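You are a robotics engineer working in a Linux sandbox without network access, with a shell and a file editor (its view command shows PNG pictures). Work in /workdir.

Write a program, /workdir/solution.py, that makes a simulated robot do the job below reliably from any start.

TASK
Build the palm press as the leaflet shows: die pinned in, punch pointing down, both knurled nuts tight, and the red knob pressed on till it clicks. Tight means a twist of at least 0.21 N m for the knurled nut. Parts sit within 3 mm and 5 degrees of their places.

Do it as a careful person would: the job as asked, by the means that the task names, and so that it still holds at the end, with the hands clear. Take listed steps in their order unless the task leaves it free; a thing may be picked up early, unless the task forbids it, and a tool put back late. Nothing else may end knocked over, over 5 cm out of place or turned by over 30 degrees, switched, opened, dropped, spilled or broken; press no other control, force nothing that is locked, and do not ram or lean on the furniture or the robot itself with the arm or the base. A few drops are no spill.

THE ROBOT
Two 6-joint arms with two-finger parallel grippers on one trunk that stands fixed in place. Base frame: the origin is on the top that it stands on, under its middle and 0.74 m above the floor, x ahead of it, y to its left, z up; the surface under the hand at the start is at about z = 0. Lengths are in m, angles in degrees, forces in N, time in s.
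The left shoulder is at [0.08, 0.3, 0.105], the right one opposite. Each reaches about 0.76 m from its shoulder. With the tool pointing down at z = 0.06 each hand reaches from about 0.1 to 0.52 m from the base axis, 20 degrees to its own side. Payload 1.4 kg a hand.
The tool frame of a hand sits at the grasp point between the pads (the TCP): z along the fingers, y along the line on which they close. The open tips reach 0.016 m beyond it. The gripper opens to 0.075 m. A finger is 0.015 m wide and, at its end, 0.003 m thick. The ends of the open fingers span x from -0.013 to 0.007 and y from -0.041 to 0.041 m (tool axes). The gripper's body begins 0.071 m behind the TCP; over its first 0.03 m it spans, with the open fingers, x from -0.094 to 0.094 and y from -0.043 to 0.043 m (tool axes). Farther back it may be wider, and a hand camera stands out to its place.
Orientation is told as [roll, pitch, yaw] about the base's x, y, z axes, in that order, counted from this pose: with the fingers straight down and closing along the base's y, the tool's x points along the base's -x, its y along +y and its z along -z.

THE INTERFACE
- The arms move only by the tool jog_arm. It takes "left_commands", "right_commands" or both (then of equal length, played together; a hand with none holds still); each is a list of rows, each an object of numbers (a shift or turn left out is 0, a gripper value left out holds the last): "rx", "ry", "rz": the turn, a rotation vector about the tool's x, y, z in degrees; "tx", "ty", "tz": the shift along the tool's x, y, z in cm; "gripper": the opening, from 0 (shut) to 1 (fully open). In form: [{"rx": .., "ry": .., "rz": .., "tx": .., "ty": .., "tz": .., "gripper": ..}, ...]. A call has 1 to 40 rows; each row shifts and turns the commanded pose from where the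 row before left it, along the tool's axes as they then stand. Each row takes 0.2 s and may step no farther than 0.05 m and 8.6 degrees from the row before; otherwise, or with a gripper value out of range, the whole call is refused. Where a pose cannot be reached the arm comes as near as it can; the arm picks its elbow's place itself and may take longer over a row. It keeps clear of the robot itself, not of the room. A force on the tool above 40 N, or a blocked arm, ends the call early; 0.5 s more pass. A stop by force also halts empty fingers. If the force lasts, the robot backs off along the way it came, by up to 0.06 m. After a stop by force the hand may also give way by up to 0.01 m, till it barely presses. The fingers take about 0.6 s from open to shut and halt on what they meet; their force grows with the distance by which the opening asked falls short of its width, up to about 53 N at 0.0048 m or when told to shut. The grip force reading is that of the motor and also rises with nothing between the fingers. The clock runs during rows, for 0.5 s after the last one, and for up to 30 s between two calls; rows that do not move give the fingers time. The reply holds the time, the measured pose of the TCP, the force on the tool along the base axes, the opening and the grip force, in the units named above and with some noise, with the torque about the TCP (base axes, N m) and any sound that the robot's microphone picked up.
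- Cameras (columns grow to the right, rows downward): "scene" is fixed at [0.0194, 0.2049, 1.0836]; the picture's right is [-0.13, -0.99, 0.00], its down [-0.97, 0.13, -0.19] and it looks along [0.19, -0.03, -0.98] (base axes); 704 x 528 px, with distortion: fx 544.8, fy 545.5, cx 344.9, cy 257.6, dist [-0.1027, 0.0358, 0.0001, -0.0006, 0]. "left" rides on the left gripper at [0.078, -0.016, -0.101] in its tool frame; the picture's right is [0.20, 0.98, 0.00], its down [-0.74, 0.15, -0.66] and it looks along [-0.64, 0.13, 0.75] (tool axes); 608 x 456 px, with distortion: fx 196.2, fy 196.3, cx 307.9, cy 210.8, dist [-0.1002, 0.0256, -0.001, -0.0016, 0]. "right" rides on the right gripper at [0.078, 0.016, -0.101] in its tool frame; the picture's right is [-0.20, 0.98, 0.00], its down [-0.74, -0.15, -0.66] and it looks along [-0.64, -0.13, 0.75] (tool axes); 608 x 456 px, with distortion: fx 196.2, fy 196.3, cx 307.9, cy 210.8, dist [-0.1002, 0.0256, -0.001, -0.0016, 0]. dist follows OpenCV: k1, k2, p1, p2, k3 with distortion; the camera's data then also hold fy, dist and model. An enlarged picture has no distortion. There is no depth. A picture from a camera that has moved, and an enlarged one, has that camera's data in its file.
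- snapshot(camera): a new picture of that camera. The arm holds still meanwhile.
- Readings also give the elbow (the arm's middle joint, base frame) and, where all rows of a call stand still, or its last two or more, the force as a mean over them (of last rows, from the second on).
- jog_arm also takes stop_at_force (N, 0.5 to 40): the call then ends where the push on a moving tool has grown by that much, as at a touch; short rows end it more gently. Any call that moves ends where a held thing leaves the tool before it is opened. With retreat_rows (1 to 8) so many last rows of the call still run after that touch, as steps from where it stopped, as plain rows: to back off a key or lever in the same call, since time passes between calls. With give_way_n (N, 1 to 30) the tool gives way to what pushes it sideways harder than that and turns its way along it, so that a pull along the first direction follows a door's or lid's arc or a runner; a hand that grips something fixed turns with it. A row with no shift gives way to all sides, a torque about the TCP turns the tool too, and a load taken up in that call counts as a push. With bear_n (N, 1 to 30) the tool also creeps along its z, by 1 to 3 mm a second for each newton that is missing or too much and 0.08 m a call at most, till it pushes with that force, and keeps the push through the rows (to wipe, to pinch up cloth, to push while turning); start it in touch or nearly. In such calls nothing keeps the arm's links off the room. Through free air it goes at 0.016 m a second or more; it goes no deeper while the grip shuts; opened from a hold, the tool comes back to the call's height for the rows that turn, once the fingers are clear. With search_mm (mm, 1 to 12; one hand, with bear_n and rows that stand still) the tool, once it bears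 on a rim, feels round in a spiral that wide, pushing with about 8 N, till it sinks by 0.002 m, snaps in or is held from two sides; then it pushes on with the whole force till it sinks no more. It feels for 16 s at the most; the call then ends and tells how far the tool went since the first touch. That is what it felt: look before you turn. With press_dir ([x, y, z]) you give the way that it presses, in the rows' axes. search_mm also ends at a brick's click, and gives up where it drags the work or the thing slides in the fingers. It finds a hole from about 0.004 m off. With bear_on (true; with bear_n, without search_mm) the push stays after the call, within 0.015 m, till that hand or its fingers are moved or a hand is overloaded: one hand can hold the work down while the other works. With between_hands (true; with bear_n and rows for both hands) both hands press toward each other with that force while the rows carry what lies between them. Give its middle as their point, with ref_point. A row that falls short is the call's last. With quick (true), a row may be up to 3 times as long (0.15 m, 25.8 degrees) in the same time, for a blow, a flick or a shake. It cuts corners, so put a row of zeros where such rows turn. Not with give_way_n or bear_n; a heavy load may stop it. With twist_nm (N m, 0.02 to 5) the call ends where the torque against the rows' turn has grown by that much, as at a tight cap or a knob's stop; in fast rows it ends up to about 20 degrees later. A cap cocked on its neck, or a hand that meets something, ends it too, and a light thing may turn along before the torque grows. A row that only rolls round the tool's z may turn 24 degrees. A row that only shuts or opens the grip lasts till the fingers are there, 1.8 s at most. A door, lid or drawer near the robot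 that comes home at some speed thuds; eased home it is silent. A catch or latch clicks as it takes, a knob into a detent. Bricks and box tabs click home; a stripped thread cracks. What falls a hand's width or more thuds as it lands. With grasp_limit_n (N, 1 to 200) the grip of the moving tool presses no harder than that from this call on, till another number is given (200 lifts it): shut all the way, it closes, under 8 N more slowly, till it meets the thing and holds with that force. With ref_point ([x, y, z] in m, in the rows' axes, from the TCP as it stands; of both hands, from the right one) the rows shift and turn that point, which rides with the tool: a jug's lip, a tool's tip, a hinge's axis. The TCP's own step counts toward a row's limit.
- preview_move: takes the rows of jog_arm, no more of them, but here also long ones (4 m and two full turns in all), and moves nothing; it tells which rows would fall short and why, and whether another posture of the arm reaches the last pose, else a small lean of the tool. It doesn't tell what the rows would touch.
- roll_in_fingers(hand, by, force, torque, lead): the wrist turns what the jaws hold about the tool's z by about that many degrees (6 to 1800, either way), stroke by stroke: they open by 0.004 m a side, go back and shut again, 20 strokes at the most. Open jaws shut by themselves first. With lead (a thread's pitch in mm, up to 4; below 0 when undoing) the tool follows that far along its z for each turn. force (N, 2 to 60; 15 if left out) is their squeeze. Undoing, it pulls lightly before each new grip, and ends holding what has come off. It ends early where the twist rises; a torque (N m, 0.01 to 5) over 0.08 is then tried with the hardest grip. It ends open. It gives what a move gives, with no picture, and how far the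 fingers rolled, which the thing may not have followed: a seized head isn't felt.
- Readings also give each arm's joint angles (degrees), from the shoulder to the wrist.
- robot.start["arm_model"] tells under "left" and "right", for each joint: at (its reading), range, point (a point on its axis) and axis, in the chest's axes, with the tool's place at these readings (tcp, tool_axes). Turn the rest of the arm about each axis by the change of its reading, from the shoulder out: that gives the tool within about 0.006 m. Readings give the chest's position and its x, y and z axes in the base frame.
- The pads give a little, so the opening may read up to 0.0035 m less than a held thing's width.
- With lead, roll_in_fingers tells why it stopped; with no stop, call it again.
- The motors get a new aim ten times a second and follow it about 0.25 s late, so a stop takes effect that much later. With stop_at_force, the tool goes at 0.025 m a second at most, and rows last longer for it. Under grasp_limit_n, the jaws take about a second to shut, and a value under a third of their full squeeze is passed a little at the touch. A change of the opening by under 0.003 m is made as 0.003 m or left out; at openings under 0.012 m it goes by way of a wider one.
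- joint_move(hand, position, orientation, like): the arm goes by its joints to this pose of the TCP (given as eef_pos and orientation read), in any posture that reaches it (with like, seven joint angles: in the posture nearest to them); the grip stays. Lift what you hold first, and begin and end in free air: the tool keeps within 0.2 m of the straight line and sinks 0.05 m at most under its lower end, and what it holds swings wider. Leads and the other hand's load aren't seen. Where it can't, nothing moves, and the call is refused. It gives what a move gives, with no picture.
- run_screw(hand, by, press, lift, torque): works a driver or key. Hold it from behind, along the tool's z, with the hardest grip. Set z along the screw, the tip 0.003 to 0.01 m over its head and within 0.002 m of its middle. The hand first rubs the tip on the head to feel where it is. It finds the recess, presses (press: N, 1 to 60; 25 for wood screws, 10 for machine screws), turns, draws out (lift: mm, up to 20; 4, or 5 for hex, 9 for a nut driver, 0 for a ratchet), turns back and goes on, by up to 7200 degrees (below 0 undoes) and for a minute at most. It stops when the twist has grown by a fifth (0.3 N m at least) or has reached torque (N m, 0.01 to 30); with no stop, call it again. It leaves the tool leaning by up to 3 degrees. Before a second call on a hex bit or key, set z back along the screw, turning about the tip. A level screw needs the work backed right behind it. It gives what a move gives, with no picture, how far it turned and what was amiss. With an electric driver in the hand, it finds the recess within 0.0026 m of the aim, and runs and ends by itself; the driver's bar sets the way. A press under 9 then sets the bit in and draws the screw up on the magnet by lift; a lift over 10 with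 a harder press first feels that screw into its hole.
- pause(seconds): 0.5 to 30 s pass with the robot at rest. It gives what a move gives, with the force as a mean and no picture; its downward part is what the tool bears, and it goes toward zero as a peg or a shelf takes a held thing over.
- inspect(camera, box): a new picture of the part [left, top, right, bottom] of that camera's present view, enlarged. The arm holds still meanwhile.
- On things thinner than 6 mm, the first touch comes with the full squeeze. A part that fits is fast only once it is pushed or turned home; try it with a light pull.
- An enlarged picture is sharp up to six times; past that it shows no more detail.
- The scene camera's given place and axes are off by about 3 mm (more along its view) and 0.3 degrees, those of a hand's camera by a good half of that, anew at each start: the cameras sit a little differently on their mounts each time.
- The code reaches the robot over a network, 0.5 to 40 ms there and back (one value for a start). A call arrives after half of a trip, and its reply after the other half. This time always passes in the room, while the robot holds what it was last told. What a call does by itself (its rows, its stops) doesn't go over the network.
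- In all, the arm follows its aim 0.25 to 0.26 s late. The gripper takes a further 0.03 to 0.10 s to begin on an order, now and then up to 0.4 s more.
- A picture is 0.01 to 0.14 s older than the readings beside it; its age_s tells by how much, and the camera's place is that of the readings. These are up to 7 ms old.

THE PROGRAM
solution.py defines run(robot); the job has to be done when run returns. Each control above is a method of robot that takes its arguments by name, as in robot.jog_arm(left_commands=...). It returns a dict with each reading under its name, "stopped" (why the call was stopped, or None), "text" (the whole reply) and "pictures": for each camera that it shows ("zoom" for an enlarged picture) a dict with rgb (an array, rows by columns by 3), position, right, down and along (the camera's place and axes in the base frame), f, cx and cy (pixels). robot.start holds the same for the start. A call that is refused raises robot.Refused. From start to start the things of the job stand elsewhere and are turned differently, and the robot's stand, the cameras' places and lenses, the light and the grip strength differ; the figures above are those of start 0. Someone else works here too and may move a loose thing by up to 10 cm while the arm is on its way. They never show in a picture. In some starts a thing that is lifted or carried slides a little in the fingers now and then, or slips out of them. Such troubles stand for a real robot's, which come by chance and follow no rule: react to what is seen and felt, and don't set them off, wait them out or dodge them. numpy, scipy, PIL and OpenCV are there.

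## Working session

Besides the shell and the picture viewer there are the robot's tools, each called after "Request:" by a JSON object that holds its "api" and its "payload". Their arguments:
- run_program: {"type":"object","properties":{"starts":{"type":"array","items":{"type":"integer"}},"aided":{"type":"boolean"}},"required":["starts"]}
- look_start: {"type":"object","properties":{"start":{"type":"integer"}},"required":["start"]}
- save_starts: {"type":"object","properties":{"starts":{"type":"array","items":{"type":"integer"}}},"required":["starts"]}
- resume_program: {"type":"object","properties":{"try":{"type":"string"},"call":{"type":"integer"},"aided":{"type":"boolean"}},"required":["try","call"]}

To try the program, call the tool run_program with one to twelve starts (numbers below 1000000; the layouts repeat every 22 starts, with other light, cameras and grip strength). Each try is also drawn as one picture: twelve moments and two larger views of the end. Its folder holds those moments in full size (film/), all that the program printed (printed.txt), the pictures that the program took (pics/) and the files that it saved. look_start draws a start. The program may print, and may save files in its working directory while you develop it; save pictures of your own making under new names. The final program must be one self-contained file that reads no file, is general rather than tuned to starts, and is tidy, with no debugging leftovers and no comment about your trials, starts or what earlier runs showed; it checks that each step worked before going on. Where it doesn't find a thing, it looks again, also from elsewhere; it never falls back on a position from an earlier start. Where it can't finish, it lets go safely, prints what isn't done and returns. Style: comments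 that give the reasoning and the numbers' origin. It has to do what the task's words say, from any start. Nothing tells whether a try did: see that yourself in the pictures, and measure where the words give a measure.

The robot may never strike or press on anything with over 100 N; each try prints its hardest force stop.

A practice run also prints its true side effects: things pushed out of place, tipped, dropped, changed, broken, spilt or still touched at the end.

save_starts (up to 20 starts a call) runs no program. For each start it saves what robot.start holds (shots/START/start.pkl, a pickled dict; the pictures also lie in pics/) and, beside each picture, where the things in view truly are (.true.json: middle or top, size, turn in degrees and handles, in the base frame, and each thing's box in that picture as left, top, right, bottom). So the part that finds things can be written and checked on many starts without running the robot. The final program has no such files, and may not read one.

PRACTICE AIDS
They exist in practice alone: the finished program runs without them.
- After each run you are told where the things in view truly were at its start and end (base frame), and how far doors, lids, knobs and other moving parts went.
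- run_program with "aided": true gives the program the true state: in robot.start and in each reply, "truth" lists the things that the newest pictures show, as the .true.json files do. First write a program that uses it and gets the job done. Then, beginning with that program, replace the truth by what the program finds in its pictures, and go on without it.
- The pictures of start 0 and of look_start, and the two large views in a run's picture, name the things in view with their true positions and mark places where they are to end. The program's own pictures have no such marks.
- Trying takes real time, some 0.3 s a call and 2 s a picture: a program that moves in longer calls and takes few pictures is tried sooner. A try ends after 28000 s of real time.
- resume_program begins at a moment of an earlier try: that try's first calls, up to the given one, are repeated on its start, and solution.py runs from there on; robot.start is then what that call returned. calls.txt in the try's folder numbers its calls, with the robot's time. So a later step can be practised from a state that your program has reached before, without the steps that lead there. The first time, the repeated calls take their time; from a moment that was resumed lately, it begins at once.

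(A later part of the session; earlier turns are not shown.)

```bash
cd /workdir/dev; cat src/45_hand.py src/50_table.py
```

```text
# ---------------------------------------------------------------- the hand's shape (tool frame)
# From the robot's description, with the wedge of the fingers measured in pictures of the hand.

TIP_DEPTH = 16 * MM


def finger(sign):
    """One finger, in two convex pieces, with its pad in the plane y = 0."""
    def piece(*profile):
        return Wedge([(x, sign * y, z) for x, z in profile
                      for y in (0, np.interp(z, (-48, 0, 16), (26, 8, 3)))])
    return [piece((7, 16), (-7, 16), (-46, -30), (-62, -48), (-62, -64), (7, -64), (7, -48)),
            piece((-46, -30), (-96, -52), (-96, -64), (-46, -64), (-46, -48))]


FINGERS = {sign: finger(sign) for sign in (1, -1)}
FINGER_SKIN = {sign: surface_points(pieces) for sign, pieces in FINGERS.items()}
HAND_BODY = [Box((-96, 8), (-43, 43), (-88, -64)), Box((-96, -70), (-15, 15), (-110, -88)),
             Cylinder(58, (-140, -88), at=(-44, 0))]


def camera_mount(side):
    y = -16 * MIRROR[side]
    return [Box((63, 96), (y - 14, y + 14), (-122, -88)),
            Wedge([(x, middle + dy, z + dz) for x, middle, z in ((-15, 0, -120), (78, y, -110))
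                   for dy in (-5, 5) for dz in (-5, 5)])]


BODY_SKIN = {side: surface_points(HAND_BODY + camera_mount(side), 7 * MM) for side in MIRROR}
LINK_RADIUS = 0.045


def hand_skin(side, gap):
    return np.vstack([FINGER_SKIN[sign] + [0, sign * gap / 2, 0] for sign in FINGERS]
                     + [BODY_SKIN[side]])


def link_points(joints):
    """Centres of the balls that stand for the upper arm, the forearm and the wrist."""
    share = np.linspace(0, 1, 7)[:, None]
    return np.concatenate([joints[:, k, None] + share * (joints[:, k + 1] - joints[:, k])[:, None]
                           for k in range(3)], axis=1)


# ---------------------------------------------------------------- cameras and arms

class Camera:
    def __init__(self, robot, name):
        self.robot, self.name = robot, name
        self.lens = Picture(robot.start["pictures"][name])
        self.grey = table_colour(self.lens)

    def place(self, picture):
        """Give the picture the best known pose of the camera."""
        picture.grey, picture.hiders = self.grey, []
        return picture

    def view(self):
        """The camera's whole field as it is now, without taking a picture."""
        return self.place(self.lens)

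    def snapshot(self):
        return self.place(Picture(self.robot.snapshot(camera=self.name)["pictures"][self.name]))

    def enlarge(self, low, high):
        """The part of the field between two pixels, but enlarged no more than the sharp six times."""
        size = self.lens.size
        half = np.minimum(np.maximum((high - low) / 2, size / 12), size / 2)
        middle = np.clip((low + high) / 2, half, size - half)
        box = [int(v) for v in np.r_[middle - half, middle + half]]
        return self.place(Picture(self.robot.inspect(camera=self.name, box=box)["pictures"]["zoom"]))

    def look(self, points, border=8):
        """An enlarged picture of these points and `border` pixels round them."""
        pixels = np.clip(self.view().project(points), 0, self.lens.size)
        return self.enlarge(pixels.min(0) - border, pixels.max(0) + border)


class Arm(Camera):
    """One arm with its hand and camera. Poses here are true poses, not readings."""

    def __init__(self, robot, side):
        super().__init__(robot, side)
        self.side, self.gap, self.held, self.grip = side, FULL_GAP, None, None
        self.take_readings(robot.start)
        self.command = read_pose(robot.start, side)
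        self.error = ArmError(side, inv(self.command) @ self.lens.read)
        self.fix = np.eye(4)    # what the last picture showed beyond self.error, good near here
        # Friction: a joint moves only once its command leads it by bias +- slack. These are
        # first guesses; both are learnt from each free move.
        self.bias, self.slack = np.zeros(6), np.array([0.3, 0.55, 0.45, 0.6, 0.45, 0.4]) * DEG

    def take_readings(self, reply):
        self.reply = reply
        self.q = inverse(self.side, read_pose(reply, self.side))[0]
        self.opening = reply[self.side + "_finger_gap"]

    @property
    def pose(self):
        return self.fix @ self.error.tool(self.q)[0]

    @property
    def lead(self):
        return inverse(self.side, self.command)[0] - self.q

    @property
    def push(self):
        """How far below the hand it is commanded, less its sag; the arm gives about 0.85 N a mm."""
        unloaded = forward(self.side, self.q + self.bias)[0][0]
        return unloaded[2, 3] - self.command[2, 3]

    def joints(self, T):
        return self.error.joints(inv(self.fix) @ T)

    def view(self, tool=None):
        """The camera's whole field, with the tool as it stands or at this pose."""
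        return self.place(self.lens, tool)

    def place(self, picture, tool=None):
        tool = self.pose if tool is None else tool
        picture.T, picture.grey = tool @ self.error.seat(), self.grey
        picture.hiders = [(HAND_BODY, tool)] + [
            (pieces, tool @ shift(y=sign * (self.opening / 2 - MM))) for sign, pieces in FINGERS.items()]
        return picture

    def send(self, aims, gaps=None, **options):
        """Command these joint angles, one row each. Returns why the robot stopped, if it did."""
        rows, now = [], self.command
        for k, T in enumerate(forward(self.side, aims)[0]):
            step = inv(now) @ T
            pieces = int(max(norm(step[:3, 3]) / 0.048, norm(turn_of(step[:3, :3])) / (8.4 * DEG))) + 1
            for piece in range(pieces):
                goal = nudged(now, between(now, T) / (pieces - piece))
                step, now = inv(now) @ goal, goal
                numbers = np.r_[step[:3, 3] * 100, turn_of(step[:3, :3]) / DEG]
                row = dict(zip(("tx", "ty", "tz", "rx", "ry", "rz"), map(float, numbers)))
                if gaps is not None:
                    self.gap = float(np.clip(gaps[k], 0, FULL_GAP))
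                    row["gripper"] = self.gap / FULL_GAP
                rows.append((row, goal))
        for first in range(0, len(rows), 40):
            batch = rows[first:first + 40]
            self.take_readings(self.robot.jog_arm(
                **{self.side + "_commands": [row for row, _ in batch]}, **options))
            self.command = batch[-1][1]
            why = self.reply["stopped"] or ("out of reach" if "out of reach" in self.reply["text"] else None)
            if why:
                self.command = read_pose(self.reply, self.side)
                return why
        return None

    def with_lead(self, path, free=True):
        """Commands that take the joints along `path` in spite of their friction."""
        q, lead, aims = self.q, self.lead, []
        for goal in path:
            way = np.where(np.abs(goal - q) > 0.04 * DEG, goal - q, 0)
            sense, beyond = np.sign(way), (lead - self.bias) * np.sign(way)
            # A joint that already pushes the right way keeps its lead, so that errors add up
            # till it moves. One that turns back takes up most of its slack, but not all.
            pushing = (beyond > 0.6 * self.slack) & ((np.abs(way) < 1.5 * DEG) | (not free))
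            taken_up = np.where(np.abs(way) < 0.5 * DEG, 0.6, 0.85) * self.slack
            lead = np.where((sense == 0) | pushing, lead, self.bias + sense * taken_up)
            q = q + way
            aims.append(q + lead)
        return np.array(aims)

    def follow(self, path, gaps=None, free=True):
        """Move through rows of joint angles; `free` says that the hand touches nothing."""
        path = np.atleast_2d(path)
        if joint_room(path).min() < 0:
            raise Trouble(f"the {self.side} arm cannot reach there")
        before = np.vstack([self.q, path])[max(0, len(path) - 3)]
        # The arm needs two still rows more than a call gives it to come fully to rest.
        rows = [*range(len(path)), -1, -1]
        why = self.send(self.with_lead(path, free)[rows], None if gaps is None else gaps[rows])
        if why:
            raise Trouble(f"the {self.side} arm stopped: {why}")
        if free:
            moved = np.abs(self.q - before) > 0.25 * DEG
            sense = np.sign(self.q - before)
            surprise = np.where(moved, self.lead - self.bias - sense * self.slack, 0)
            surprise = np.clip(surprise, -DEG, DEG)
            self.bias += 0.4 * surprise
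            self.slack = np.clip(self.slack + 0.1 * sense * surprise, 0.1 * DEG, 1.5 * DEG)

    def line(self, T, step=12 * MM, gap=None, free=True):
        """Move the tool straight to T."""
        start = self.pose
        way = between(start, T)
        n = int(max(norm(way[:3]) / step, norm(way[3:]) / (5 * DEG))) + 1
        path = self.joints([nudged(start, way * (k + 1) / n) for k in range(n)])
        self.follow(path, None if gap is None else np.full(n, gap), free)

    def settle(self, T, within, points=((0, 0, 0),), tries=8):
        """Nudge the joints till these points of the tool lie within so much of their places.

        Friction leaves each nudge about 0.6 mm off at random, but the arm stays where it stops.
        """
        for _ in range(tries):
            off = apply(self.pose, points) - apply(T, points)
            if np.linalg.norm(off * [1, 1, 0.6], axis=1).max() < within:
                return
            self.follow(self.joints(T))

    def set_gap(self, gap, speed=10 * MM):
        """Move the fingers by at most `speed` a row, with the arm still."""
        n = int(abs(gap - self.opening) / speed) + 1
        gaps = np.r_[np.linspace(self.opening, gap, n + 1)[1:], gap]
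        self.send(np.tile(inverse(self.side, self.command), (n + 1, 1)), gaps)

    def go_slack(self):
        """Command the pose that the hand has: it stops pushing, and the command is known again."""
        self.command = read_pose(self.reply, self.side)
        self.take_readings(self.robot.joint_move(
            hand=self.side, position=self.reply[self.side + "_eef_pos"],
            orientation=self.reply[self.side + "_orientation"],
            like=self.reply[self.side + "_joint angles"]))

    def feel_for_hole(self):
        """With the held part on a rim: the robot's spiral search, pressing straight down."""
        self.go_slack()
        self.take_readings(self.robot.jog_arm(
            **{self.side + "_commands": [{}] * 3}, bear_n=8, search_mm=4,
            press_dir=[float(v) for v in -self.pose[2, :3]]))
        self.go_slack()


# ---------------------------------------------------------------- keeping clear of things

ROOMY = 30 * MM     # clearances are told up to this much
# The camera mast leans back from its foot at the origin; each arm stands on a foot of its own.
# The table stands in a corner: walls rise a little beyond its far edge and its right edge.
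FIXTURES = [Thing(Kind("mast foot", [Cylinder(110, (0, 45)), Cylinder(75, (0, 130))]), np.eye(4)),
            Thing(Kind("mast", [Cylinder(60, (0, 700))]), pose(ry(-15 * DEG), (0, 0, 0.08))),
            Thing(Kind("far wall", [Box((700, 800), (-900, 900), (0, 900))]), np.eye(4)),
            Thing(Kind("right wall", [Box((-500, 800), (-900, -760), (0, 900))]), np.eye(4))]
LIFTED = np.array([-12, 75, 82, 90]) * DEG      # joints 2 to 5: hand drawn in, 0.3 m high
ARM_FOOT = Kind("arm foot", [Cylinder(90, (0, 140))])
ARM_LINK = Kind("arm link", [Cylinder(2 * LINK_RADIUS / MM, (-30, 290))])
WHOLE_HAND = Kind("hand", [Box((-96, 96), (-45, 45), (-125, 16)), Cylinder(80, (-260, -125), at=(-44, 0))])


def nearest(points, things, cap=ROOMY):
    """For each row of points (rows by points by 3), the least distance to any of the things."""
    least = np.full(len(points), cap)
    low, high = points.min(1) - cap, points.max(1) + cap
    for thing in things:
        corners = thing.corners
        rows = np.flatnonzero(((low < corners.max(0)) & (high > corners.min(0))).all(1))
        if len(rows):
            row, column = np.nonzero(((points[rows] > corners.min(0) - cap)
                                      & (points[rows] < corners.max(0) + cap)).all(2))
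            if len(row):
                np.minimum.at(least, rows[row], thing.distance(points[rows[row], column]))
    return least


def carried(tools, points):
    """Points of the tool's frame, for each of the tool poses."""
    return points @ tools[:, :3, :3].transpose(0, 2, 1) + tools[:, None, :3, 3]


class Table:
    """What is known to stand on the table, and both arms."""

    def __init__(self, robot):
        self.arms = [Arm(robot, side) for side in MIRROR]
        self.scene = Camera(robot, "scene")
        self.things, self.base, self.random = [], None, np.random.default_rng(0)

    def other(self, arm):
        return self.arms[arm is self.arms[0]]

    def standing(self, *but):
        """The things that no hand holds."""
        return [thing for thing in self.things
                if thing not in but and all(thing is not arm.held for arm in self.arms)]

    def bodies(self, arm):
        """An arm's foot, links and hand, as things to keep clear of or to look past."""
        joints = forward(arm.side, arm.q)[1][0] + arm.error.terms[10:13]
        ways = np.diff(joints[:3], axis=0)
        return [Thing(ARM_FOOT, pose(at=(ARM_BASE[arm.side] + arm.error.terms[10:13]) * [1, 1, 0])),
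                *(Thing(ARM_LINK, pose(tipping(way), start)) for way, start in zip(ways, joints)),
                Thing(WHOLE_HAND, arm.pose)]

    def clearance(self, arm, q, gap, things, load=None, floor=True):
        """For rows of joint angles: how far the arm, and a load (tool-frame points), keep clear."""
        q = np.atleast_2d(q)
        tools, joints = arm.fix @ arm.error.tool(q), forward(arm.side, q)[1]
        skin = hand_skin(arm.side, gap)
        points = carried(tools, skin if load is None else np.vstack([skin, load]))
        around = things + FIXTURES + self.bodies(self.other(arm))
        least = nearest(points, around + self.bodies(arm)[:1])
        if floor:
            least = np.minimum(least, points[..., 2].min(1))
        links = link_points(joints) + arm.error.terms[10:13]
        least = np.minimum(least, nearest(links, around, ROOMY + LINK_RADIUS) - LINK_RADIUS)
        # The hand against its own upper arm.
        upper = links[:, :7, None] - points[:, None, ::8]
        return np.minimum(least, np.linalg.norm(upper, axis=3).min((1, 2)) - LINK_RADIUS)

    def route(self, arm, goal, gap):
        """Rows of joint angles from here to `goal` that keep 20 mm clear, less only at the ends."""
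        things = self.standing()
        load = None if arm.held is None else apply(arm.grip, arm.held.kind.skin)
        ends = self.clearance(arm, [arm.q, goal], gap, things, load)
        # Detours go toward the lifted posture, and at random if that is not enough.
        lifted = [np.r_[q[0], LIFTED, q[5]] for q in (arm.q, goal)]
        for attempt in range(150):
            share = (0, 0.15, 0.3, 0.5, 0.75, 1)[attempt] if attempt < 6 else self.random.uniform(0, 1, (2, 6))
            stops = np.array([arm.q, goal]) + share * (np.array(lifted) - [arm.q, goal])
            if attempt >= 6:
                stops += self.random.normal(0, 15 * DEG * attempt / 150, (2, 6))
            if attempt and joint_room(stops).min() < 3 * DEG:
                continue
            path = rows_through(arm.side, np.vstack([arm.q, stops, goal]))
            places = forward(arm.side, np.vstack([arm.q, path]))[0][:, :3, 3]
            gone = np.cumsum(np.linalg.norm(np.diff(places, axis=0), axis=1))
            need = np.minimum(ends[0] + 0.2 * gone, ends[1] + 0.2 * (gone[-1] - gone)) - 3 * MM
            if (self.clearance(arm, path, gap, things, load) > np.minimum(need, 20 * MM)).all():
                return path
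        raise Trouble(f"no free way for the {arm.side} arm")

    def travel(self, arm, q, gap=None):
        """Take the arm to joint angles q through free air; an empty hand sets its gap on the way."""
        arm.fix = np.eye(4)
        path = self.route(arm, q, max(arm.opening, gap or 0))
        arm.follow(path, None if gap is None else np.full(len(path), gap))

    def park(self, arm):
        """Draw the arm in and swing it to its own side, unless it is there."""
        parked = np.r_[-25 * DEG, LIFTED, 0]
        if np.abs(arm.q - parked).max() > 5 * DEG:
            self.travel(arm, parked)


def rows_through(side, stops):
    """Joint angles along straight pieces between stops: 25 mm or 7 degrees a row, eased at the ends."""
    fine = np.vstack([np.linspace(a, b, 20) for a, b in zip(stops, stops[1:])])
    T = forward(side, fine)[0]
    moves = np.linalg.norm(np.diff(T[:, :3, 3], axis=0), axis=1) / (25 * MM)
    turns = np.linalg.norm(turn_of(T[1:, :3, :3] @ T[:-1, :3, :3].transpose(0, 2, 1)), axis=1) / (7 * DEG)
    gone = np.r_[0, np.cumsum(np.maximum(moves, turns) + 1e-9)]
    n = int(gone[-1]) + 3
    pace = np.cumsum(np.minimum(np.minimum(np.arange(n) + 1, n - np.arange(n)) / 2.5, 1))
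    return np.column_stack([np.interp(pace / pace[-1] * gone[-1], gone, joint) for joint in fine.T])
```

```bash
cd /workdir/dev; cat src/55_finding.py src/60_survey.py
```

```text
# ---------------------------------------------------------------- finding things on the table

CELL = 2 * MM
TABLE_TOP = np.moveaxis(np.mgrid[-0.06:0.68:CELL, -0.68:0.62:CELL, 0.01:0.011], 0, -1)[:, :, 0]
SURE = 1.0      # merit plus agreement from which a thing counts as recognised


def among_things(table, camera, picture, *but):
    """Tell the picture what stands in its view: the known things and the robot itself."""
    things = table.standing(*but) + FIXTURES[:2]
    for arm in table.arms:
        things += table.bodies(arm)[:1 if arm is camera else None]
        if arm.held and arm.held not in but:
            things.append(Thing(arm.held.kind, arm.pose @ arm.grip))
    picture.hiders = picture.hiders + [(thing.kind.solids, thing.T) for thing in things]
    return picture


def guesses(view, patch, kinds):
    """Each way in which one of the kinds could lie so as to cover about this patch of table."""
    pixel, area = view.project(patch.mean(0)), len(patch) * CELL ** 2
    for kind in kinds:
        for rest in kind.rests:
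            still = kind.round and abs(rest[2, 2]) > 0.99
            half = any(abs((rest @ alike @ inv(rest))[2, 2] - 1) < 0.01 for alike in kind.alike[1:])
            for yaw in (0,) if still else range(0, 180 if half else 360, 12):
                T = spin(yaw * DEG) @ rest
                painted = apply(T, kind.painted)
                middle = (painted.min(0) + painted.max(0)) / 2
                move = view.on_level(pixel, middle[2])[0] - middle
                shadow = view.on_level(view.project(painted + move), patch[0, 2])[:, :2]
                # Part of it may be hidden, or it may run together with a neighbour.
                if 0.25 < area / cv2.contourArea(cv2.convexHull(np.float32(shadow))) < 4:
                    yield Thing(kind, pose(at=move) @ T)


def best_guess(picture, options, slide, known):
    """The option that the picture bears out best, after each has been slid and fitted; or None."""
    clues, slid, fitted = {}, [], []
    for thing in options:
        kind = thing.kind
        if kind not in clues:
            clues[kind] = Clues(picture, thing.middle, kind.radius / 25)
        slid.append((*clues[kind].slide(kind, thing.T, slide + 0.3 * min(kind.radius, 0.08)), kind))
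    taken = nearest(np.array([apply(T, [kind.middle]) for _, T, kind in slid]), known) < 3 * MM
    slid = sorted(itertools.compress(slid, ~taken), key=lambda result: -result[0])
    for kind in clues:
        for merit, T, _ in [result for result in slid if result[2] is kind][:3]:
            if merit > max(0.25, 0.7 * slid[0][0]):
                T = clues[kind].slide(kind, T, 4 * MM)[1]
                reaches = np.array([4, 3, 2, 1.2]) / clues[kind].scale
                T, agreement, _ = fit(kind.solids, T, [picture], spread(6, 0.3, 0.3, 6),
                                      [*np.maximum(reaches, 3), 3, 2], kind.middle)
                fitted.append(Thing(kind, T, float(clues[kind].match(kind, T, 1)[0] + agreement)))
    fitted.sort(key=lambda thing: -thing.score)
    if options: note("guess", picture, *((fitted[0].kind, fitted[0].T) if fitted else ()), n=len(options), best=[(t.kind.name, round(t.score, 2)) for t in fitted][:4], at=options[0].middle)
    return fitted[0] if fitted and fitted[0].score > SURE else None


def find_leaflet(table, picture):
    """Try the leaflet all over the far table: bright paper, a green panel, darker table round it."""
    bright = ramp(picture.smooth.sum(2) / picture.grey.sum(), 1.2, 1.6)
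    green = paints(picture.smooth, picture.grey, 40)["green"]
    rest = LEAFLET.rests[0]
    paper = np.array([(0, y, z) for y in range(-200, 201, 50) for z in (6, 95, 140, 230, 285)])
    panel = np.array([(0, y, z) for y in (-168, -140, -100, -73) for z in (19, 48, 76)])
    around = np.array([(0, y, -14) for y in range(-200, 201, 50)] + [(0, y, z) for y in (222, -222) for z in (10, 30)])
    places = np.mgrid[0.4:0.66:0.008, -0.4:0.4:0.01, 0:1].reshape(3, -1).T
    best = 0, None
    for yaw in np.arange(-30, 31, 3) * DEG:
        merit = 0
        for points, image in ((paper, bright), (panel, green), (around, 1 - bright)):
            pixels = picture.project(apply(spin(yaw) @ rest, points * MM) + places[:, None])
            merit += cv2.remap(image, np.float32(pixels), None, cv2.INTER_LINEAR, borderValue=0.3).mean(1) / 3
        best = max(best, (merit.max(), pose(rz(yaw), places[merit.argmax()]) @ rest), key=lambda pair: pair[0])
    known = next((thing for thing in table.things if thing.kind is LEAFLET), None)
    note("leaflet", merit=best[0], at=apply(best[1], LEAFLET.middle), yaw=yaw_of(best[1]) / DEG)
    if best[0] > (known.score if known else 0.72):
        T = fit(LEAFLET.solids, best[1], [picture], spread(6, 0.5, 0.5, 2), (6, 4, 3, 2), LEAFLET.middle)[0]
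        note("leaflet", picture, LEAFLET, T, at=apply(T, LEAFLET.middle))
        table.things = [thing for thing in table.things if thing is not known] + [Thing(LEAFLET, T, best[0])]


def identify(table, camera, wide, paint, patch, kinds):
    """What makes this patch of paint, if anything known does."""
    options = list(guesses(wide, patch, [kind for kind in kinds if kind.paint == paint]))
    if not options:
        return None
    points = np.vstack([patch[::5], *(thing.corners for thing in options)])
    picture = among_things(table, camera, camera.look(points))
    keep_patch(picture, paint, patch)
    return best_guess(picture, options, 0.6 * np.linalg.norm(patch - patch.mean(0), axis=1).max(),
                      table.standing())


def survey(table, camera, kinds=LOOSE):
    """Add the things that show in this camera's view and are not yet known."""
    wide = among_things(table, camera, camera.snapshot())
    keep_patch(wide, None, None)
    pixels = wide.project(TABLE_TOP).astype(np.float32)
    # Nothing is judged from a view that is flatter than 25 degrees.
    framed = (((pixels > 2) & (pixels < wide.size - 3)).all(2) & ((TABLE_TOP - wide.eye) @ wide.T[:3, 2] > 0)
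              & (np.linalg.norm((TABLE_TOP - wide.eye)[..., :2], axis=2) < 2.1 * wide.eye[2]))
    image = cv2.remap(wide.rgb, pixels, None, cv2.INTER_LINEAR, borderMode=cv2.BORDER_REPLICATE)
    for paint, sure in paints(cv2.blur(np.float32(image), (2, 2)), wide.grey, 70 * MM / CELL).items():
        left, changed = (sure > 0.5) & framed, True
        while left.any():
            if changed:
                covered = left.copy()
                covered[left] = ~wide.shows(TABLE_TOP[left])
                left &= cv2.dilate(np.uint8(covered), np.ones((5, 5), np.uint8)) == 0
                # Slivers along known things go; holes and shadows within one thing are bridged.
                left = cv2.morphologyEx(np.uint8(left), cv2.MORPH_OPEN, np.ones((3, 3), np.uint8)) > 0
                labels = cv2.connectedComponents(cv2.dilate(np.uint8(left), np.ones((3, 3), np.uint8)))[1]
            patch = left & (labels == np.bincount(labels[left], minlength=1).argmax())
            found = identify(table, camera, wide, paint, TABLE_TOP[patch], kinds) if patch.sum() > 14 else None
            changed = found is not None
            if changed:
                table.things.append(found)
                wide.hiders.append((found.kind.solids, found.T))
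            else:
                left &= ~patch


def lookouts(table):
    """Postures with the hand about 0.2 m high and bent down as far as it goes."""
    for arm, swing, (shoulder, elbow), roll in itertools.product(
            table.arms, range(-105, 106, 15), ((-25, 106), (10, 70)), (-100, -50, 0, 50, 100)):
        yield arm, np.array([swing, shoulder, elbow, 84, 90, roll]) * DEG


def well_seen(table, arm, q, spots):
    """Which spots of the table the hand's camera sees steeply and near enough from joint angles q."""
    view = among_things(table, arm, arm.view(arm.error.tool(q)[0]))
    rays = spots - view.eye
    near = np.linalg.norm(rays[:, :2], axis=1) < 1.5 * view.eye[2]
    near[near] = view.shows(spots[near], 25) & view.shows(spots[near] + 30 * MM * UP, 25)
    return near


def look_over(table, centre=(0.25, 0), radius=1.0):
    """Survey the table round this point from as many lookouts as it takes."""
    spots = TABLE_TOP[5::20, 5::20].reshape(-1, 3)
    reach = np.min([np.linalg.norm(spots[:, :2] - foot[:2], axis=1) for foot in ARM_BASE.values()], axis=0)
    spots = spots[(np.linalg.norm(spots[:, :2] - centre[:2], axis=1) < radius) & (reach < 0.56) & (reach > 0.08)]
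    options = [(arm, q + table.random.normal(0, 1.5 * DEG, 6) * [3, 1, 1, 0, 0, 3]) for arm, q in lookouts(table)]
    least = max(len(spots) // 60, 1)
    while True:
        spots = spots[nearest(spots[:, None], table.standing() + FIXTURES) > 10 * MM]
        seen = [well_seen(table, arm, q, spots) for arm, q in options]
        for k in np.argsort([-each.sum() for each in seen]):
            if seen[k].sum() < least:
                return
            arm, q = options[k]
            table.park(table.other(arm))
            if table.clearance(arm, q, FULL_GAP, table.standing())[0] > 25 * MM:
                break
        else:
            return
        table.travel(arm, q, FULL_GAP)
        survey(table, arm)
        note("lookout", side=arm.side, q=str(np.round(q / DEG)), gain=int(seen[k].sum()), of=len(spots))
        spots = spots[~well_seen(table, arm, q, spots)]
        del options[k]


# ---------------------------------------------------------------- learning the arms' errors

def locate_camera(table, pictures, starts, covariance, reaches):
    """Fit the base from each start; returns the camera's true pose, the agreement and the covariance."""
    picture = pictures[0]
    seen, agreement, covariance = max(
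        (fit(BASE.solids, start, pictures, covariance, reaches, apply(inv(start), picture.eye))
         for start in starts), key=lambda result: result[1])
    camera = table.base.T @ inv(seen) @ picture.T
    for each in pictures: note("base", each, BASE, seen, ag=agreement, moved=between(picture.T, camera))
    return camera, agreement, covariance


def learn_from_base(table, arm, loose):
    """One sighting for the arm's error model; `loose` while the camera may be several degrees off."""
    picture = arm.look(table.base.corners, 25 if loose else 10)
    base = table.base.T
    starts = [base]
    if loose:
        clues = Clues(picture, base[:3, 3], 2.5 * MM)
        for _ in range(2):
            middle = picture.project(base[:3, 3])
            old, new = picture.rays([middle, middle + clues.match(BASE, base, 20)[1]])
            swing = turn(np.cross(old, new) / norm(old) / norm(new))
            base = pose(swing, picture.eye - swing @ picture.eye) @ base
        starts = [nudged(base, np.r_[0, 0, 0, new / norm(new) * roll * DEG]) for roll in (0, -4, 4)]
    camera, agreement, covariance = locate_camera(
        table, [picture], starts, spread(20, 20, 5, 5) if loose else spread(5, 5, 1.5, 1.5),
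        (20, 14, 10, 8, 5, 4, 3, 2) if loose else (10, 6, 4, 3, 2))
    if agreement > 0.55:
        arm.error.learn(arm.q, camera, covariance)
    return agreement > 0.55


def calibrate(table, arm):
    """Look at the base from postures that differ in every joint."""
    toward = np.arctan2(*(table.base.T[:3, 3] - ARM_BASE[arm.side])[1::-1])
    learnt = 0
    # Heading (from the line to the base), tilt, the tool's distance from the base, its height.
    for heading, tilt, back, height in ((0, 25, 60, 230), (-45, 30, 40, 240), (-85, 15, 0, 220),
                                        (-20, 45, 100, 220), (20, 20, 130, 210), (50, 35, 40, 230),
                                        (90, 15, 30, 215), (10, 25, -10, 215)):
        heading = toward + heading * DEG
        at = table.base.T[:3, 3] + rz(heading) @ [-back * MM, 0, height * MM]
        # The wrist bends only so far: lean the hand outward till the arm reaches the pose.
        poses = [nudged(hand(at, heading, tilt * DEG), np.r_[0, 0, 0, rz(toward) @ [0, -lean * DEG, 0]])
                 for lean in range(0, 40, 5)]
        q = arm.error.joints(poses)
        q = q[joint_room(q) > 4 * DEG][:1]
        if len(q) and table.clearance(arm, q, FULL_GAP, table.standing())[0] > 25 * MM:
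            table.travel(arm, q[0])
            learnt += learn_from_base(table, arm, loose=learnt < 3)
    if learnt < 4:
        raise Trouble(f"the {arm.side} hand's camera does not make out the press base")


def find_base(table, camera):
    """Look for the base with this camera; a hand first turns to the middle of the table."""
    for arm in table.arms:
        table.park(arm)
    if camera in table.arms:
        table.travel(camera, np.r_[50 * DEG, LIFTED, 0])
    table.things = []
    survey(table, camera, [BASE])
    if not table.things:
        raise Trouble("the press base is not in view")
    table.base = max(table.things, key=lambda thing: thing.score)
    table.base.T = shift(*table.base.T[:2, 3]) @ spin(yaw_of(table.base.T))
    table.things = [table.base]


def set_up(table):
    """Find the base, learn both arms' errors from it, and look the table over."""
    for camera in (table.scene, *table.arms):
        try:
            find_base(table, camera)
            for arm in table.arms:
                table.park(table.other(arm))
                arm.error.forget()
                calibrate(table, arm)
                if arm is table.arms[0]:
                    # The arm knows better than that first view where on the table the base is.
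                    table.base.T = arm.error.recentre() @ table.base.T
                table.travel(arm, np.r_[35 * DEG, LIFTED, 0])
                find_leaflet(table, arm.snapshot())
            return look_over(table)
        except Trouble as trouble:
            last = trouble
    raise last
```

```bash
cd /workdir/dev; cat src/70_handling.py src/80_fastening.py
```

```text
# ---------------------------------------------------------------- choosing a grip

SPARE_GAP = 14 * MM     # the fingers open this much wider than the part to go round it
LET_GO = 5 * MM         # and this much to let go of it in the press


class Grip:
    """The tool's pose in a part's frame, and the width that the fingers close on."""

    def __init__(self, T, width, tilt, key):
        self.T, self.width, self.tilt, self.key = T, width, tilt, key


def grips_on(kind, T, tilts):
    """Ways to take a part that lies at T: pads level, fingers down or leaning along the pads."""
    for number, (point, axis, width, below) in enumerate(kind.grips):
        pinch = apply(T, point)
        turns = np.arange(0, 360, 15) if kind.round else (0, 180)
        for angle in turns:
            closing = T[:3, :3] @ (rz(angle * DEG) @ axis if kind.round else axis * np.cos(angle * DEG))
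            if abs(closing[2]) > (0.1 if kind.round else 0.35):
                continue
            for tilt in np.array(tilts) * DEG:
                rot = hand(pinch, np.arctan2(-closing[0], closing[1]), tilt)[:3, :3]
                rot = turn(np.cross(rot[:, 1], closing)) @ rot
                # The lowest corner of the 14 mm wide tips stays 2.5 mm over the table.
                drop = min(below, pinch[2] - 2.5 * MM) - 7 * MM * abs(np.sin(tilt))
                depth = np.clip(TIP_DEPTH - drop / np.cos(tilt), 0, 14 * MM)
                grip = inv(T) @ pose(rot, pinch - depth * rot[:, 2])
                # Grips that differ only by a turn of a round part serve alike at the other end.
                key = (number, *np.round(grip[2] * [20, 20, 20, 500]), 0 if kind.round else angle)
                yield Grip(grip, width, tilt, key)


class Seat:
    """A part's place in the press: its pose T there, and how it gets there.

    entries: heights over T at which it meets something that it has to slip over or into, the
    first one first; marks: the points of the part that meet it; slides: it may be let go on the
    way down, once the post comes near the palm.
    """

    def __init__(self, table, kind, x, y, z, entries, marks=((0, 0, 0),), slides=False, hover=12):
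        self.kind, self.T = kind, table.base.T @ shift(x * MM, y * MM, z * MM)
        self.entries, self.marks, self.slides = np.array(entries) * MM, np.array(marks) * MM, slides
        self.hover = self.entries[0] + hover * MM

    def poses(self):
        turns = [spin(angle * DEG) for angle in range(0, 360, 15)] if self.kind.round else [np.eye(4)]
        return [self.T @ turned @ alike for turned in turns for alike in self.kind.alike]


def comfort(q):
    """0 to 1: room to the joints' ends, and distance from the wrist's singular sideways posture."""
    room = np.minimum(joint_room(q), 75 * DEG - np.abs(np.nan_to_num(q[..., 4]) - np.pi / 2)).min(-1)
    return np.where(room > 1.5 * DEG, np.minimum(room / (8 * DEG), 1), 0)


def joints_above(arm, tools, heights):
    """Joint angles for each tool pose raised by each of the heights."""
    raised_tools = np.repeat(np.array(tools)[:, None], len(heights), axis=1)
    raised_tools[..., 2, 3] += heights
    return arm.error.joints(raised_tools).reshape(len(tools), len(heights), 6)


def lift_of(thing):
    """How far to go straight up with a part: clear of its neighbours, the rod also of its block."""
    return 45 * MM


def pick_merit(table, arm, thing, T, grip, q):
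    """0 to 1 for a pick with joint angles q (from the grip up); 0 where the hand has no room."""
    gap = min(grip.width + SPARE_GAP, FULL_GAP)
    room = table.clearance(arm, q, gap, table.standing(thing), floor=False).min()
    skin = apply(grip.T, hand_skin(arm.side, gap))
    itself = Thing(thing.kind, np.eye(4)).distance(skin).min()
    room = min(room, apply(T @ grip.T, BODY_SKIN[arm.side])[:, 2].min())
    clear = min(room, itself) > 3 * MM and apply(T, skin)[:, 2].min() > 1.5 * MM
    return min(room / (15 * MM), 1) if clear else 0


def plan_seating(table, arm, seat, grip, thing):
    """The best of the seat's equal poses for this grip: (merit, pose, height to let go at)."""
    poses = [T for T in seat.poses() if (T @ grip.T)[2, 2] < 0.1]
    if not poses:
        return 0, None, None
    heights = np.linspace(0, seat.hover, int(seat.hover / (6 * MM)) + 2)
    q = joints_above(arm, [T @ grip.T for T in poses], heights[[0, -1]])
    if seat.kind is NUT:
        # There has to be room for a quarter turn clockwise.
        q = np.hstack([q, joints_above(arm, [T @ spin(-90 * DEG) @ grip.T for T in poses], [0])])
    # The nearer arm is the stiffer and the more exact one.
    merits = (comfort(q) * (1 - 0.3 * np.abs(np.nan_to_num(q[:, 0, 5])) / np.pi)
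              * (1.25 - norm(seat.T[:2, 3] - ARM_BASE[arm.side][:2])))
    best = 0, None, None
    for k in np.argsort(-merits)[:8]:
        if merits[k] <= best[0]:
            break
        path = joints_above(arm, [poses[k] @ grip.T], heights)[0]
        room = table.clearance(arm, np.nan_to_num(path), grip.width + LET_GO, table.standing(thing))
        lowest = 0
        if seat.slides:
            lowest = 1 + max(np.flatnonzero(room < 5 * MM), default=-1)
            if lowest >= len(heights) or heights[lowest] > 60 * MM:
                continue
        least = room[lowest:].min()
        merit = merits[k] * np.interp(least, (-1 * MM, 0, 5 * MM), (0, 0.5, 1)) * (1 - 3 * heights[lowest])
        if merit > best[0]:
            best = merit, poses[k], heights[lowest]
    return best


def reachable_grips(table, thing, T, tilts):
    """(merit, arm, grip, joint path) for each grip on the part at T that an arm reaches; best first."""
    options, grips = [], list(grips_on(thing.kind, T, tilts))
    for arm in table.arms if grips else ():
        q = joints_above(arm, [T @ grip.T for grip in grips], np.linspace(0, lift_of(thing), 4))
        for grip, path, ease in zip(grips, q, comfort(q)):
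            if ease > 0:
                # Grips near 15 degrees give the camera its best view of the part in the fingers.
                liking = (1 - 0.25 * abs(grip.tilt - 15 * DEG)) * (1 - 0.1 * abs(path[0, 5]) / np.pi)
                options.append((ease * liking, arm, grip, path))
    return sorted(options, key=lambda option: -option[0])


class Plan:
    """Which arm takes a part by which grip, the pose it goes to, and how far over it it is let go."""

    def __init__(self, merit=0.0, arm=None, grip=None, goal=None, release=0.0):
        self.merit, self.arm, self.grip, self.goal, self.release = merit, arm, grip, goal, release


def plan_direct(table, thing, T, seat, seatings):
    """The best way from pose T on the table straight to the seat; `seatings` saves work between calls."""
    best = Plan()
    for merit, arm, grip, path in reachable_grips(table, thing, T, (20, 10, 30, 0, 40, -10)):
        if merit <= best.merit:
            break
        if (arm, grip.key) not in seatings:
            seatings[arm, grip.key] = grip, plan_seating(table, arm, seat, grip, thing)
        like, (seating, goal, release) = seatings[arm, grip.key]
        if merit * seating > best.merit:
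            merit *= seating * pick_merit(table, arm, thing, T, grip, path)
            if merit > best.merit:
                best = Plan(merit, arm, grip, goal @ like.T @ inv(grip.T), release)
    return best


def free_spots(table, thing):
    """Places on the table with room for the part and a hand, well apart, the roomiest first."""
    spots = np.mgrid[0.14:0.43:0.02, -0.5:0.51:0.02, 0.01:0.02].reshape(3, -1).T
    room = nearest(spots[:, None], table.standing(thing) + FIXTURES, 0.2) - thing.kind.radius
    out = np.min([np.linalg.norm(spots[:, :2] - foot[:2], axis=1) for foot in ARM_BASE.values()], axis=0)
    merit = np.minimum(room, 0.06) - 0.3 * np.abs(out - 0.28) - 0.03 * np.abs(spots[:, 1])
    chosen = []
    for k in np.argsort(-merit):
        if room[k] > 10 * MM and all(norm(spots[k] - other) > 0.06 for other in chosen):
            chosen.append(spots[k])
    return chosen[:12]


def ways_to_set_down(kind, T, grip):
    """Resting poses over the origin that a turn about the closing axis brings the part into."""
    closing = grip.T[:3, 1]
    for rest, alike in itertools.product(kind.rests, kind.alike):
        ups = [(rest @ alike)[2, :3]]
        if kind.round:
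            ups = [np.cross(closing, UP) * side * norm(ups[0][:2]) + ups[0][2] * UP for side in (1, -1)]
        for up in ups:
            if abs(up @ closing) < 0.1:
                rot = tipping(T[:3, :3] @ up).T @ T[:3, :3]
                yield kind.resting(rot)


def plan_relay(table, thing, seat, seatings):
    """A place and pose on the table from which the part can be seated, or else stands more upright."""
    kind, spots, best, tried = thing.kind, free_spots(table, thing), Plan(), {}

    def tipped(T):
        return min(lean_of(T @ alike) for alike in kind.alike)

    for merit, arm, grip, path in reachable_grips(table, thing, thing.T, range(-50, 51, 10)):
        if merit <= best.merit or len(tried) > 40:
            break
        merit *= pick_merit(table, arm, thing, thing.T, grip, path)
        poses = [shift(*spot[:2]) @ spin(yaw * DEG) @ rest
                 for rest in ways_to_set_down(kind, thing.T, grip)
                 if tipped(rest) < max(tipped(thing.T) - 45 * DEG, 5 * DEG) and (rest @ grip.T)[2, 2] < -0.5
                 for spot in spots for yaw in range(0, 360, 30)]
        if merit <= best.merit or not poses:
            continue
        q = joints_above(arm, [T @ grip.T for T in poses], np.linspace(0, lift_of(thing), 4))
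        merits = merit * comfort(q) * np.linspace(1, 0.9, len(q))
        for k in np.argsort(-merits):
            if merits[k] <= best.merit or len(tried) > 40:
                break
            value = merits[k] * pick_merit(table, arm, thing, poses[k], grip, q[k])
            if value > best.merit:
                name = tuple(np.round(poses[k][:3].ravel(), 2))
                if name not in tried:
                    tried[name] = plan_direct(table, thing, poses[k], seat, seatings).merit
                value *= max(min(tried[name] / 0.5, 1), 0.1 * (tipped(thing.T) > 45 * DEG))
                if value > best.merit:
                    best = Plan(value, arm, grip, poses[k])
                if value > 0.7 * merit:
                    break
    return best


# ---------------------------------------------------------------- picking up

def others_in_view(table, picture, thing):
    near = [t for t in table.standing(thing) if norm(t.middle - thing.middle) < 0.1 + t.kind.radius]
    picture.hiders = picture.hiders + [(t.kind.solids, t.T) for t in near]
    return picture


def measure_lying(table, arm, thing, covariance, slide):
    """Measure a part from the hand that is about to take it; returns the new covariance."""
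    kind = thing.kind
    picture = others_in_view(table, arm.look(thing.corners, 6 + slide / MM), thing)
    merit, T = Clues(picture, thing.middle, kind.radius / 25).slide(kind, thing.T, slide)
    T, agreement, covariance = fit(kind.solids, T, [picture], covariance, (10, 7, 5, 3, 3, 2), kind.middle)
    note("lying", picture, kind, T, merit=merit, ag=agreement, moved=between(thing.T, T))
    if merit < 0.3 or agreement < 0.3:
        raise Trouble(f"the {kind.name} is not where it was seen")
    thing.T = T
    return covariance


def measure_held(table, arm):
    """Measure how the part sits in the fingers."""
    thing, tool = arm.held, arm.pose
    thing.T = tool @ arm.grip
    picture = arm.look(thing.corners, 8)
    T, agreement, _ = fit(thing.kind.solids, thing.T, [picture], spread(1.5, 1.0, 1.5, 1.5),
                          (14, 10, 7, 5, 3, 3, 2), thing.kind.middle)
    note("held", picture, thing.kind, T, ag=agreement, moved=between(thing.T, T),
         grip=apply(inv(tool) @ T, thing.kind.middle))
    thing.T, arm.grip = T, inv(tool) @ T


def pick(table, arm, thing, grip):
    gap = min(grip.width + SPARE_GAP, FULL_GAP)
    lift = lift_of(thing)
    table.travel(arm, arm.error.joints(raised(thing.T @ grip.T, lift))[0], gap)
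    covariance = measure_lying(table, arm, thing, spread(5, 2, 0.7, 4), 15 * MM)
    arm.line(raised(thing.T @ grip.T, 20 * MM))
    measure_lying(table, arm, thing, covariance + spread(1, 0.5, 0.3, 0.3), 3 * MM)
    arm.line(raised(thing.T @ grip.T, 2 * MM), 6 * MM)
    arm.settle(thing.T @ grip.T, 0.8 * MM)
    before = arm.pose
    arm.set_gap(grip.width + 3 * MM)
    arm.set_gap(grip.width - 8 * MM, 3 * MM)
    note("shut", gap=arm.opening, force=arm.reply[arm.side + "_grip_force"], aim=between(thing.T @ grip.T, before),
         pulled=between(before, arm.pose))
    if not -5 * MM < arm.opening - grip.width < 2 * MM:
        raise Trouble(f"the fingers closed to {arm.opening / MM:.0f} mm on the {thing.kind.name}")
    arm.held, arm.grip = thing, inv(arm.pose) @ thing.T
    measure_held(table, arm)
    arm.line(raised(arm.pose, lift), 6 * MM)


# ---------------------------------------------------------------- seating

def stud_points(table):
    """For each stud, points on its tip and its foot."""
    return [apply(table.base.T, np.array([(x + dx, y + dy, z) for z in (POST_TOP + 8, STUD_TOP)
                                          for dx, dy in ((4, 0), (-4, 0), (0, 4), (0, -4))]) * MM)
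            for x, y in POSTS]


def with_press(table, arm, picture):
    """Tell the picture about the parts that are built in or held."""
    if arm.held:
        arm.held.T = arm.pose @ arm.grip
    picture.hiders = picture.hiders + [(t.kind.solids, t.T) for t in table.things
                                       if t.built or t is arm.held]
    return picture


def sight_press(table, arm, doubt):
    """Correct the hand's pose, which may be `doubt` mm off, by pictures of the base and the studs."""
    view = with_press(table, arm, arm.view())
    studs = [points for points in stud_points(table) if view.shows(points).mean() > 0.3]
    pictures = [arm.look(table.base.corners)] + [arm.look(points, 12) for points in studs]
    camera, agreement, _ = locate_camera(
        table, [with_press(table, arm, picture) for picture in pictures], [table.base.T],
        spread(doubt, doubt, doubt / 4, doubt / 4), (16, 10, 6, 4, 3, 2))
    if agreement < 0.4:
        raise Trouble("the press is not where it was seen")
    arm.fix = camera @ inv(arm.error.tool(arm.q)[0] @ arm.error.seat())


def beside(table, arm, tool):
    """A pose near `tool` from which the held part does not cover the studs."""
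    def studs_in_view(T):
        view = arm.view(T)
        view.hiders = [(arm.held.kind.solids, T @ arm.grip)]
        return view.shows(np.vstack(stud_points(table))).mean()

    options = [tool @ shift(y=y * MM) for y in (0, 25, -25, 35, -35)]
    options = [T for T in options if joint_room(arm.joints(T))[0] > DEG] or [tool]
    return max(options, key=lambda T: studs_in_view(T) - 8 * norm(T[:3, 3] - tool[:3, 3]))


def lower(arm, seat, goal, height, step):
    """Go down the line over `goal` to this height; False if the part is held up on the way."""
    while True:
        now = (arm.pose @ arm.grip)[2, 3] - goal[2, 3]
        if now < height + 1.5 * MM:
            return True
        aim = max(height, now - step)
        arm.line(raised(goal, aim) @ inv(arm.grip), 3 * MM, free=False)
        off = between(raised(goal, aim), arm.pose @ arm.grip)
        note("lower", aim=aim, off=off, force=arm.reply[arm.side + "_contact_force"])
        if off[2] > 0.7 * (now - aim) and arm.push > 6 * MM:
            return False


def seat_part(table, arm, seat, goal, release):
    thing = arm.held

    def tool_at(height):
        return raised(goal, height) @ inv(arm.grip)

    table.travel(arm, arm.error.joints(beside(table, arm, tool_at(seat.hover)))[0])
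    measure_held(table, arm)
    sight_press(table, arm, 2)
    arm.line(tool_at(seat.hover), 6 * MM)
    if seat.hover > seat.entries[0] + 20 * MM:
        arm.settle(tool_at(seat.hover), 1 * MM)
    for entry in seat.entries:
        if entry < release:
            break
        if not lower(arm, seat, goal, entry + 4 * MM, 15 * MM):
            raise Trouble(f"the {thing.kind.name} is held up")
        for attempt in range(4):
            if attempt or entry == seat.entries[0] or not seat.slides:
                measure_held(table, arm)
                sight_press(table, arm, 0.6)
                arm.line(tool_at(entry + 2.5 * MM), 4 * MM)
                arm.settle(tool_at(entry + 2.5 * MM), 0.5 * MM, apply(arm.grip, seat.marks))
                note("start", off=between(raised(goal, entry + 2.5 * MM), arm.pose @ arm.grip))
            if lower(arm, seat, goal, max(release, entry - 6 * MM), 4 * MM):
                break
            arm.feel_for_hole()
            note("felt", off=between(goal, arm.pose @ arm.grip), text=arm.reply["stopped"])
            if (arm.pose @ arm.grip)[2, 3] - goal[2, 3] < entry - 4 * MM:
                break
            arm.line(tool_at(entry + 4 * MM), 4 * MM, free=False)
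        else:
            raise Trouble(f"the {thing.kind.name} does not go in")
    if not lower(arm, seat, goal, release, 15 * MM):
        note("short", by=(arm.pose @ arm.grip)[2, 3] - goal[2, 3])


def let_go(table, arm, goal, height):
    thing = arm.held
    arm.send(arm.joints(arm.pose) + arm.bias)
    arm.set_gap(arm.opening + LET_GO + 2 * MM, 4 * MM)
    arm.held, thing.T, thing.built = None, goal, True
    arm.line(raised(arm.pose, height), 10 * MM, free=False)


def set_down(table, arm, goal):
    """Stand the held part on the table at about this pose, and measure where it stands."""
    thing = arm.held
    table.travel(arm, arm.error.joints(raised(goal, lift_of(thing)) @ inv(arm.grip))[0])
    measure_held(table, arm)
    above = raised(goal, 7 * MM) @ inv(arm.grip)
    arm.line(above, 6 * MM)
    arm.settle(above, 1 * MM)
    # The table's height is known to a few millimetres here, so feel for it.
    lower(arm, None, goal, -8 * MM, 3 * MM)
    let_go(table, arm, arm.pose @ arm.grip, lift_of(thing))
    thing.built = False


# ---------------------------------------------------------------- screwing on a nut

TIGHT = 0.55        # N m as read: 0.21 is asked for, and the wrist's friction may hide about 0.15


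def twist_home(arm, goal):
    """Wind the soft wrist up 3 degrees at a time; False if the nut just turns along."""
    start, axis = arm.pose, pose(at=goal[:3, 3])
    for angle in np.arange(3, 31, 3) * DEG:
        aim = axis @ spin(-angle) @ inv(axis) @ start
        arm.send(arm.joints(aim)[[0, 0, 0]] + arm.bias)
        twist, lag = arm.reply[arm.side + "_torque"][2], between(aim, arm.pose)[5]
        note("twist", twist=str(twist), lag=lag / DEG, text=arm.reply["text"][-200:] if "crack" in arm.reply["text"] else "")
        if twist > TIGHT and lag > 3 * DEG:
            break
    arm.go_slack()
    return twist > TIGHT and lag > 3 * DEG


def screw_on(table, arm, goal):
    """Run the held nut down its stud, in clockwise strokes as long as the arm can make them."""
    def turned(angles, height):
        return arm.joints([raised(goal, height) @ spin(angle) @ inv(arm.grip) for angle in angles])

    def swing(angle):
        """With open fingers, turn the hand round the stud to this angle."""
        arm.set_gap(width + 9 * MM, 30 * MM)
        now = yaw_of(inv(goal) @ arm.pose @ arm.grip)
        arm.follow(turned(np.linspace(now, angle, int(abs(angle - now) / (8 * DEG)) + 2)[1:], height))

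    def regrip(angle):
        swing(angle)
        arm.set_gap(width - 8 * MM, 30 * MM)
        if abs(arm.opening - width) > 3.5 * MM:
            raise Trouble("the nut is no longer on its stud")

    # The pads are long enough to hold the nut all along its 7 mm of thread from one height.
    width, height, angles = NUT.grips[0][2], 3 * MM, np.arange(120, -150, -6) * DEG
    q = turned(angles, height)
    barred = (comfort(q[:, None]) < 0.5) | (table.clearance(arm, np.nan_to_num(q), width + 9 * MM,
                                                            table.standing()) < 0)
    first = angles[barred & (angles > 0)].min(initial=126 * DEG) - 6 * DEG
    last = angles[barred & (angles < 0)].max(initial=-150 * DEG) + 6 * DEG
    start, total, tight = 0, 0, False
    # The thread is 5.5 turns long.
    while total < 9 * 2 * np.pi and not tight:
        stroke = turned(np.arange(start, last - DEG, -6 * DEG), height)
        stopped = arm.send(arm.with_lead(stroke, free=False), twist_nm=0.3)
        total += max(start - yaw_of(inv(goal) @ arm.pose @ arm.grip), 30 * DEG)
        if stopped:
            regrip(-20 * DEG)
            tight = twist_home(arm, goal)
            note("stopped", total=total / DEG, tight=tight, why=stopped)
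        if not tight:
            regrip(start := first)
    swing(0)
    if not tight:
        raise Trouble("the nut turns without getting tight")


# ---------------------------------------------------------------- pressing on the knob

STIFFNESS = np.array([80, 80, 80, 5, 5, 5])     # N m per radian, measured by pressing on the table


def bear_down(arm, T, force):
    """Push the held part, whose pose is to stay T, straight down with this force.

    The wrist is far softer than the shoulder, so a command that merely lies lower would tip the
    hand. Instead each joint is led by the torque that this force asks of it.
    """
    q = arm.joints(T @ inv(arm.grip))[0]
    heights = (forward(arm.side, q + 1e-4 * np.eye(7, 6))[0] @ arm.grip)[:, 2, 3]
    lead = -force * (heights[:6] - heights[6]) / 1e-4 / STIFFNESS
    aim = q + arm.bias + lead + arm.slack * np.clip(lead / (0.5 * DEG), -1, 1)
    aim = np.clip(aim, JOINT_LOW + DEG, JOINT_HIGH - DEG)
    arm.send(np.linspace(inverse(arm.side, arm.command)[0], aim, 4)[[1, 2, 3, 3]])
```

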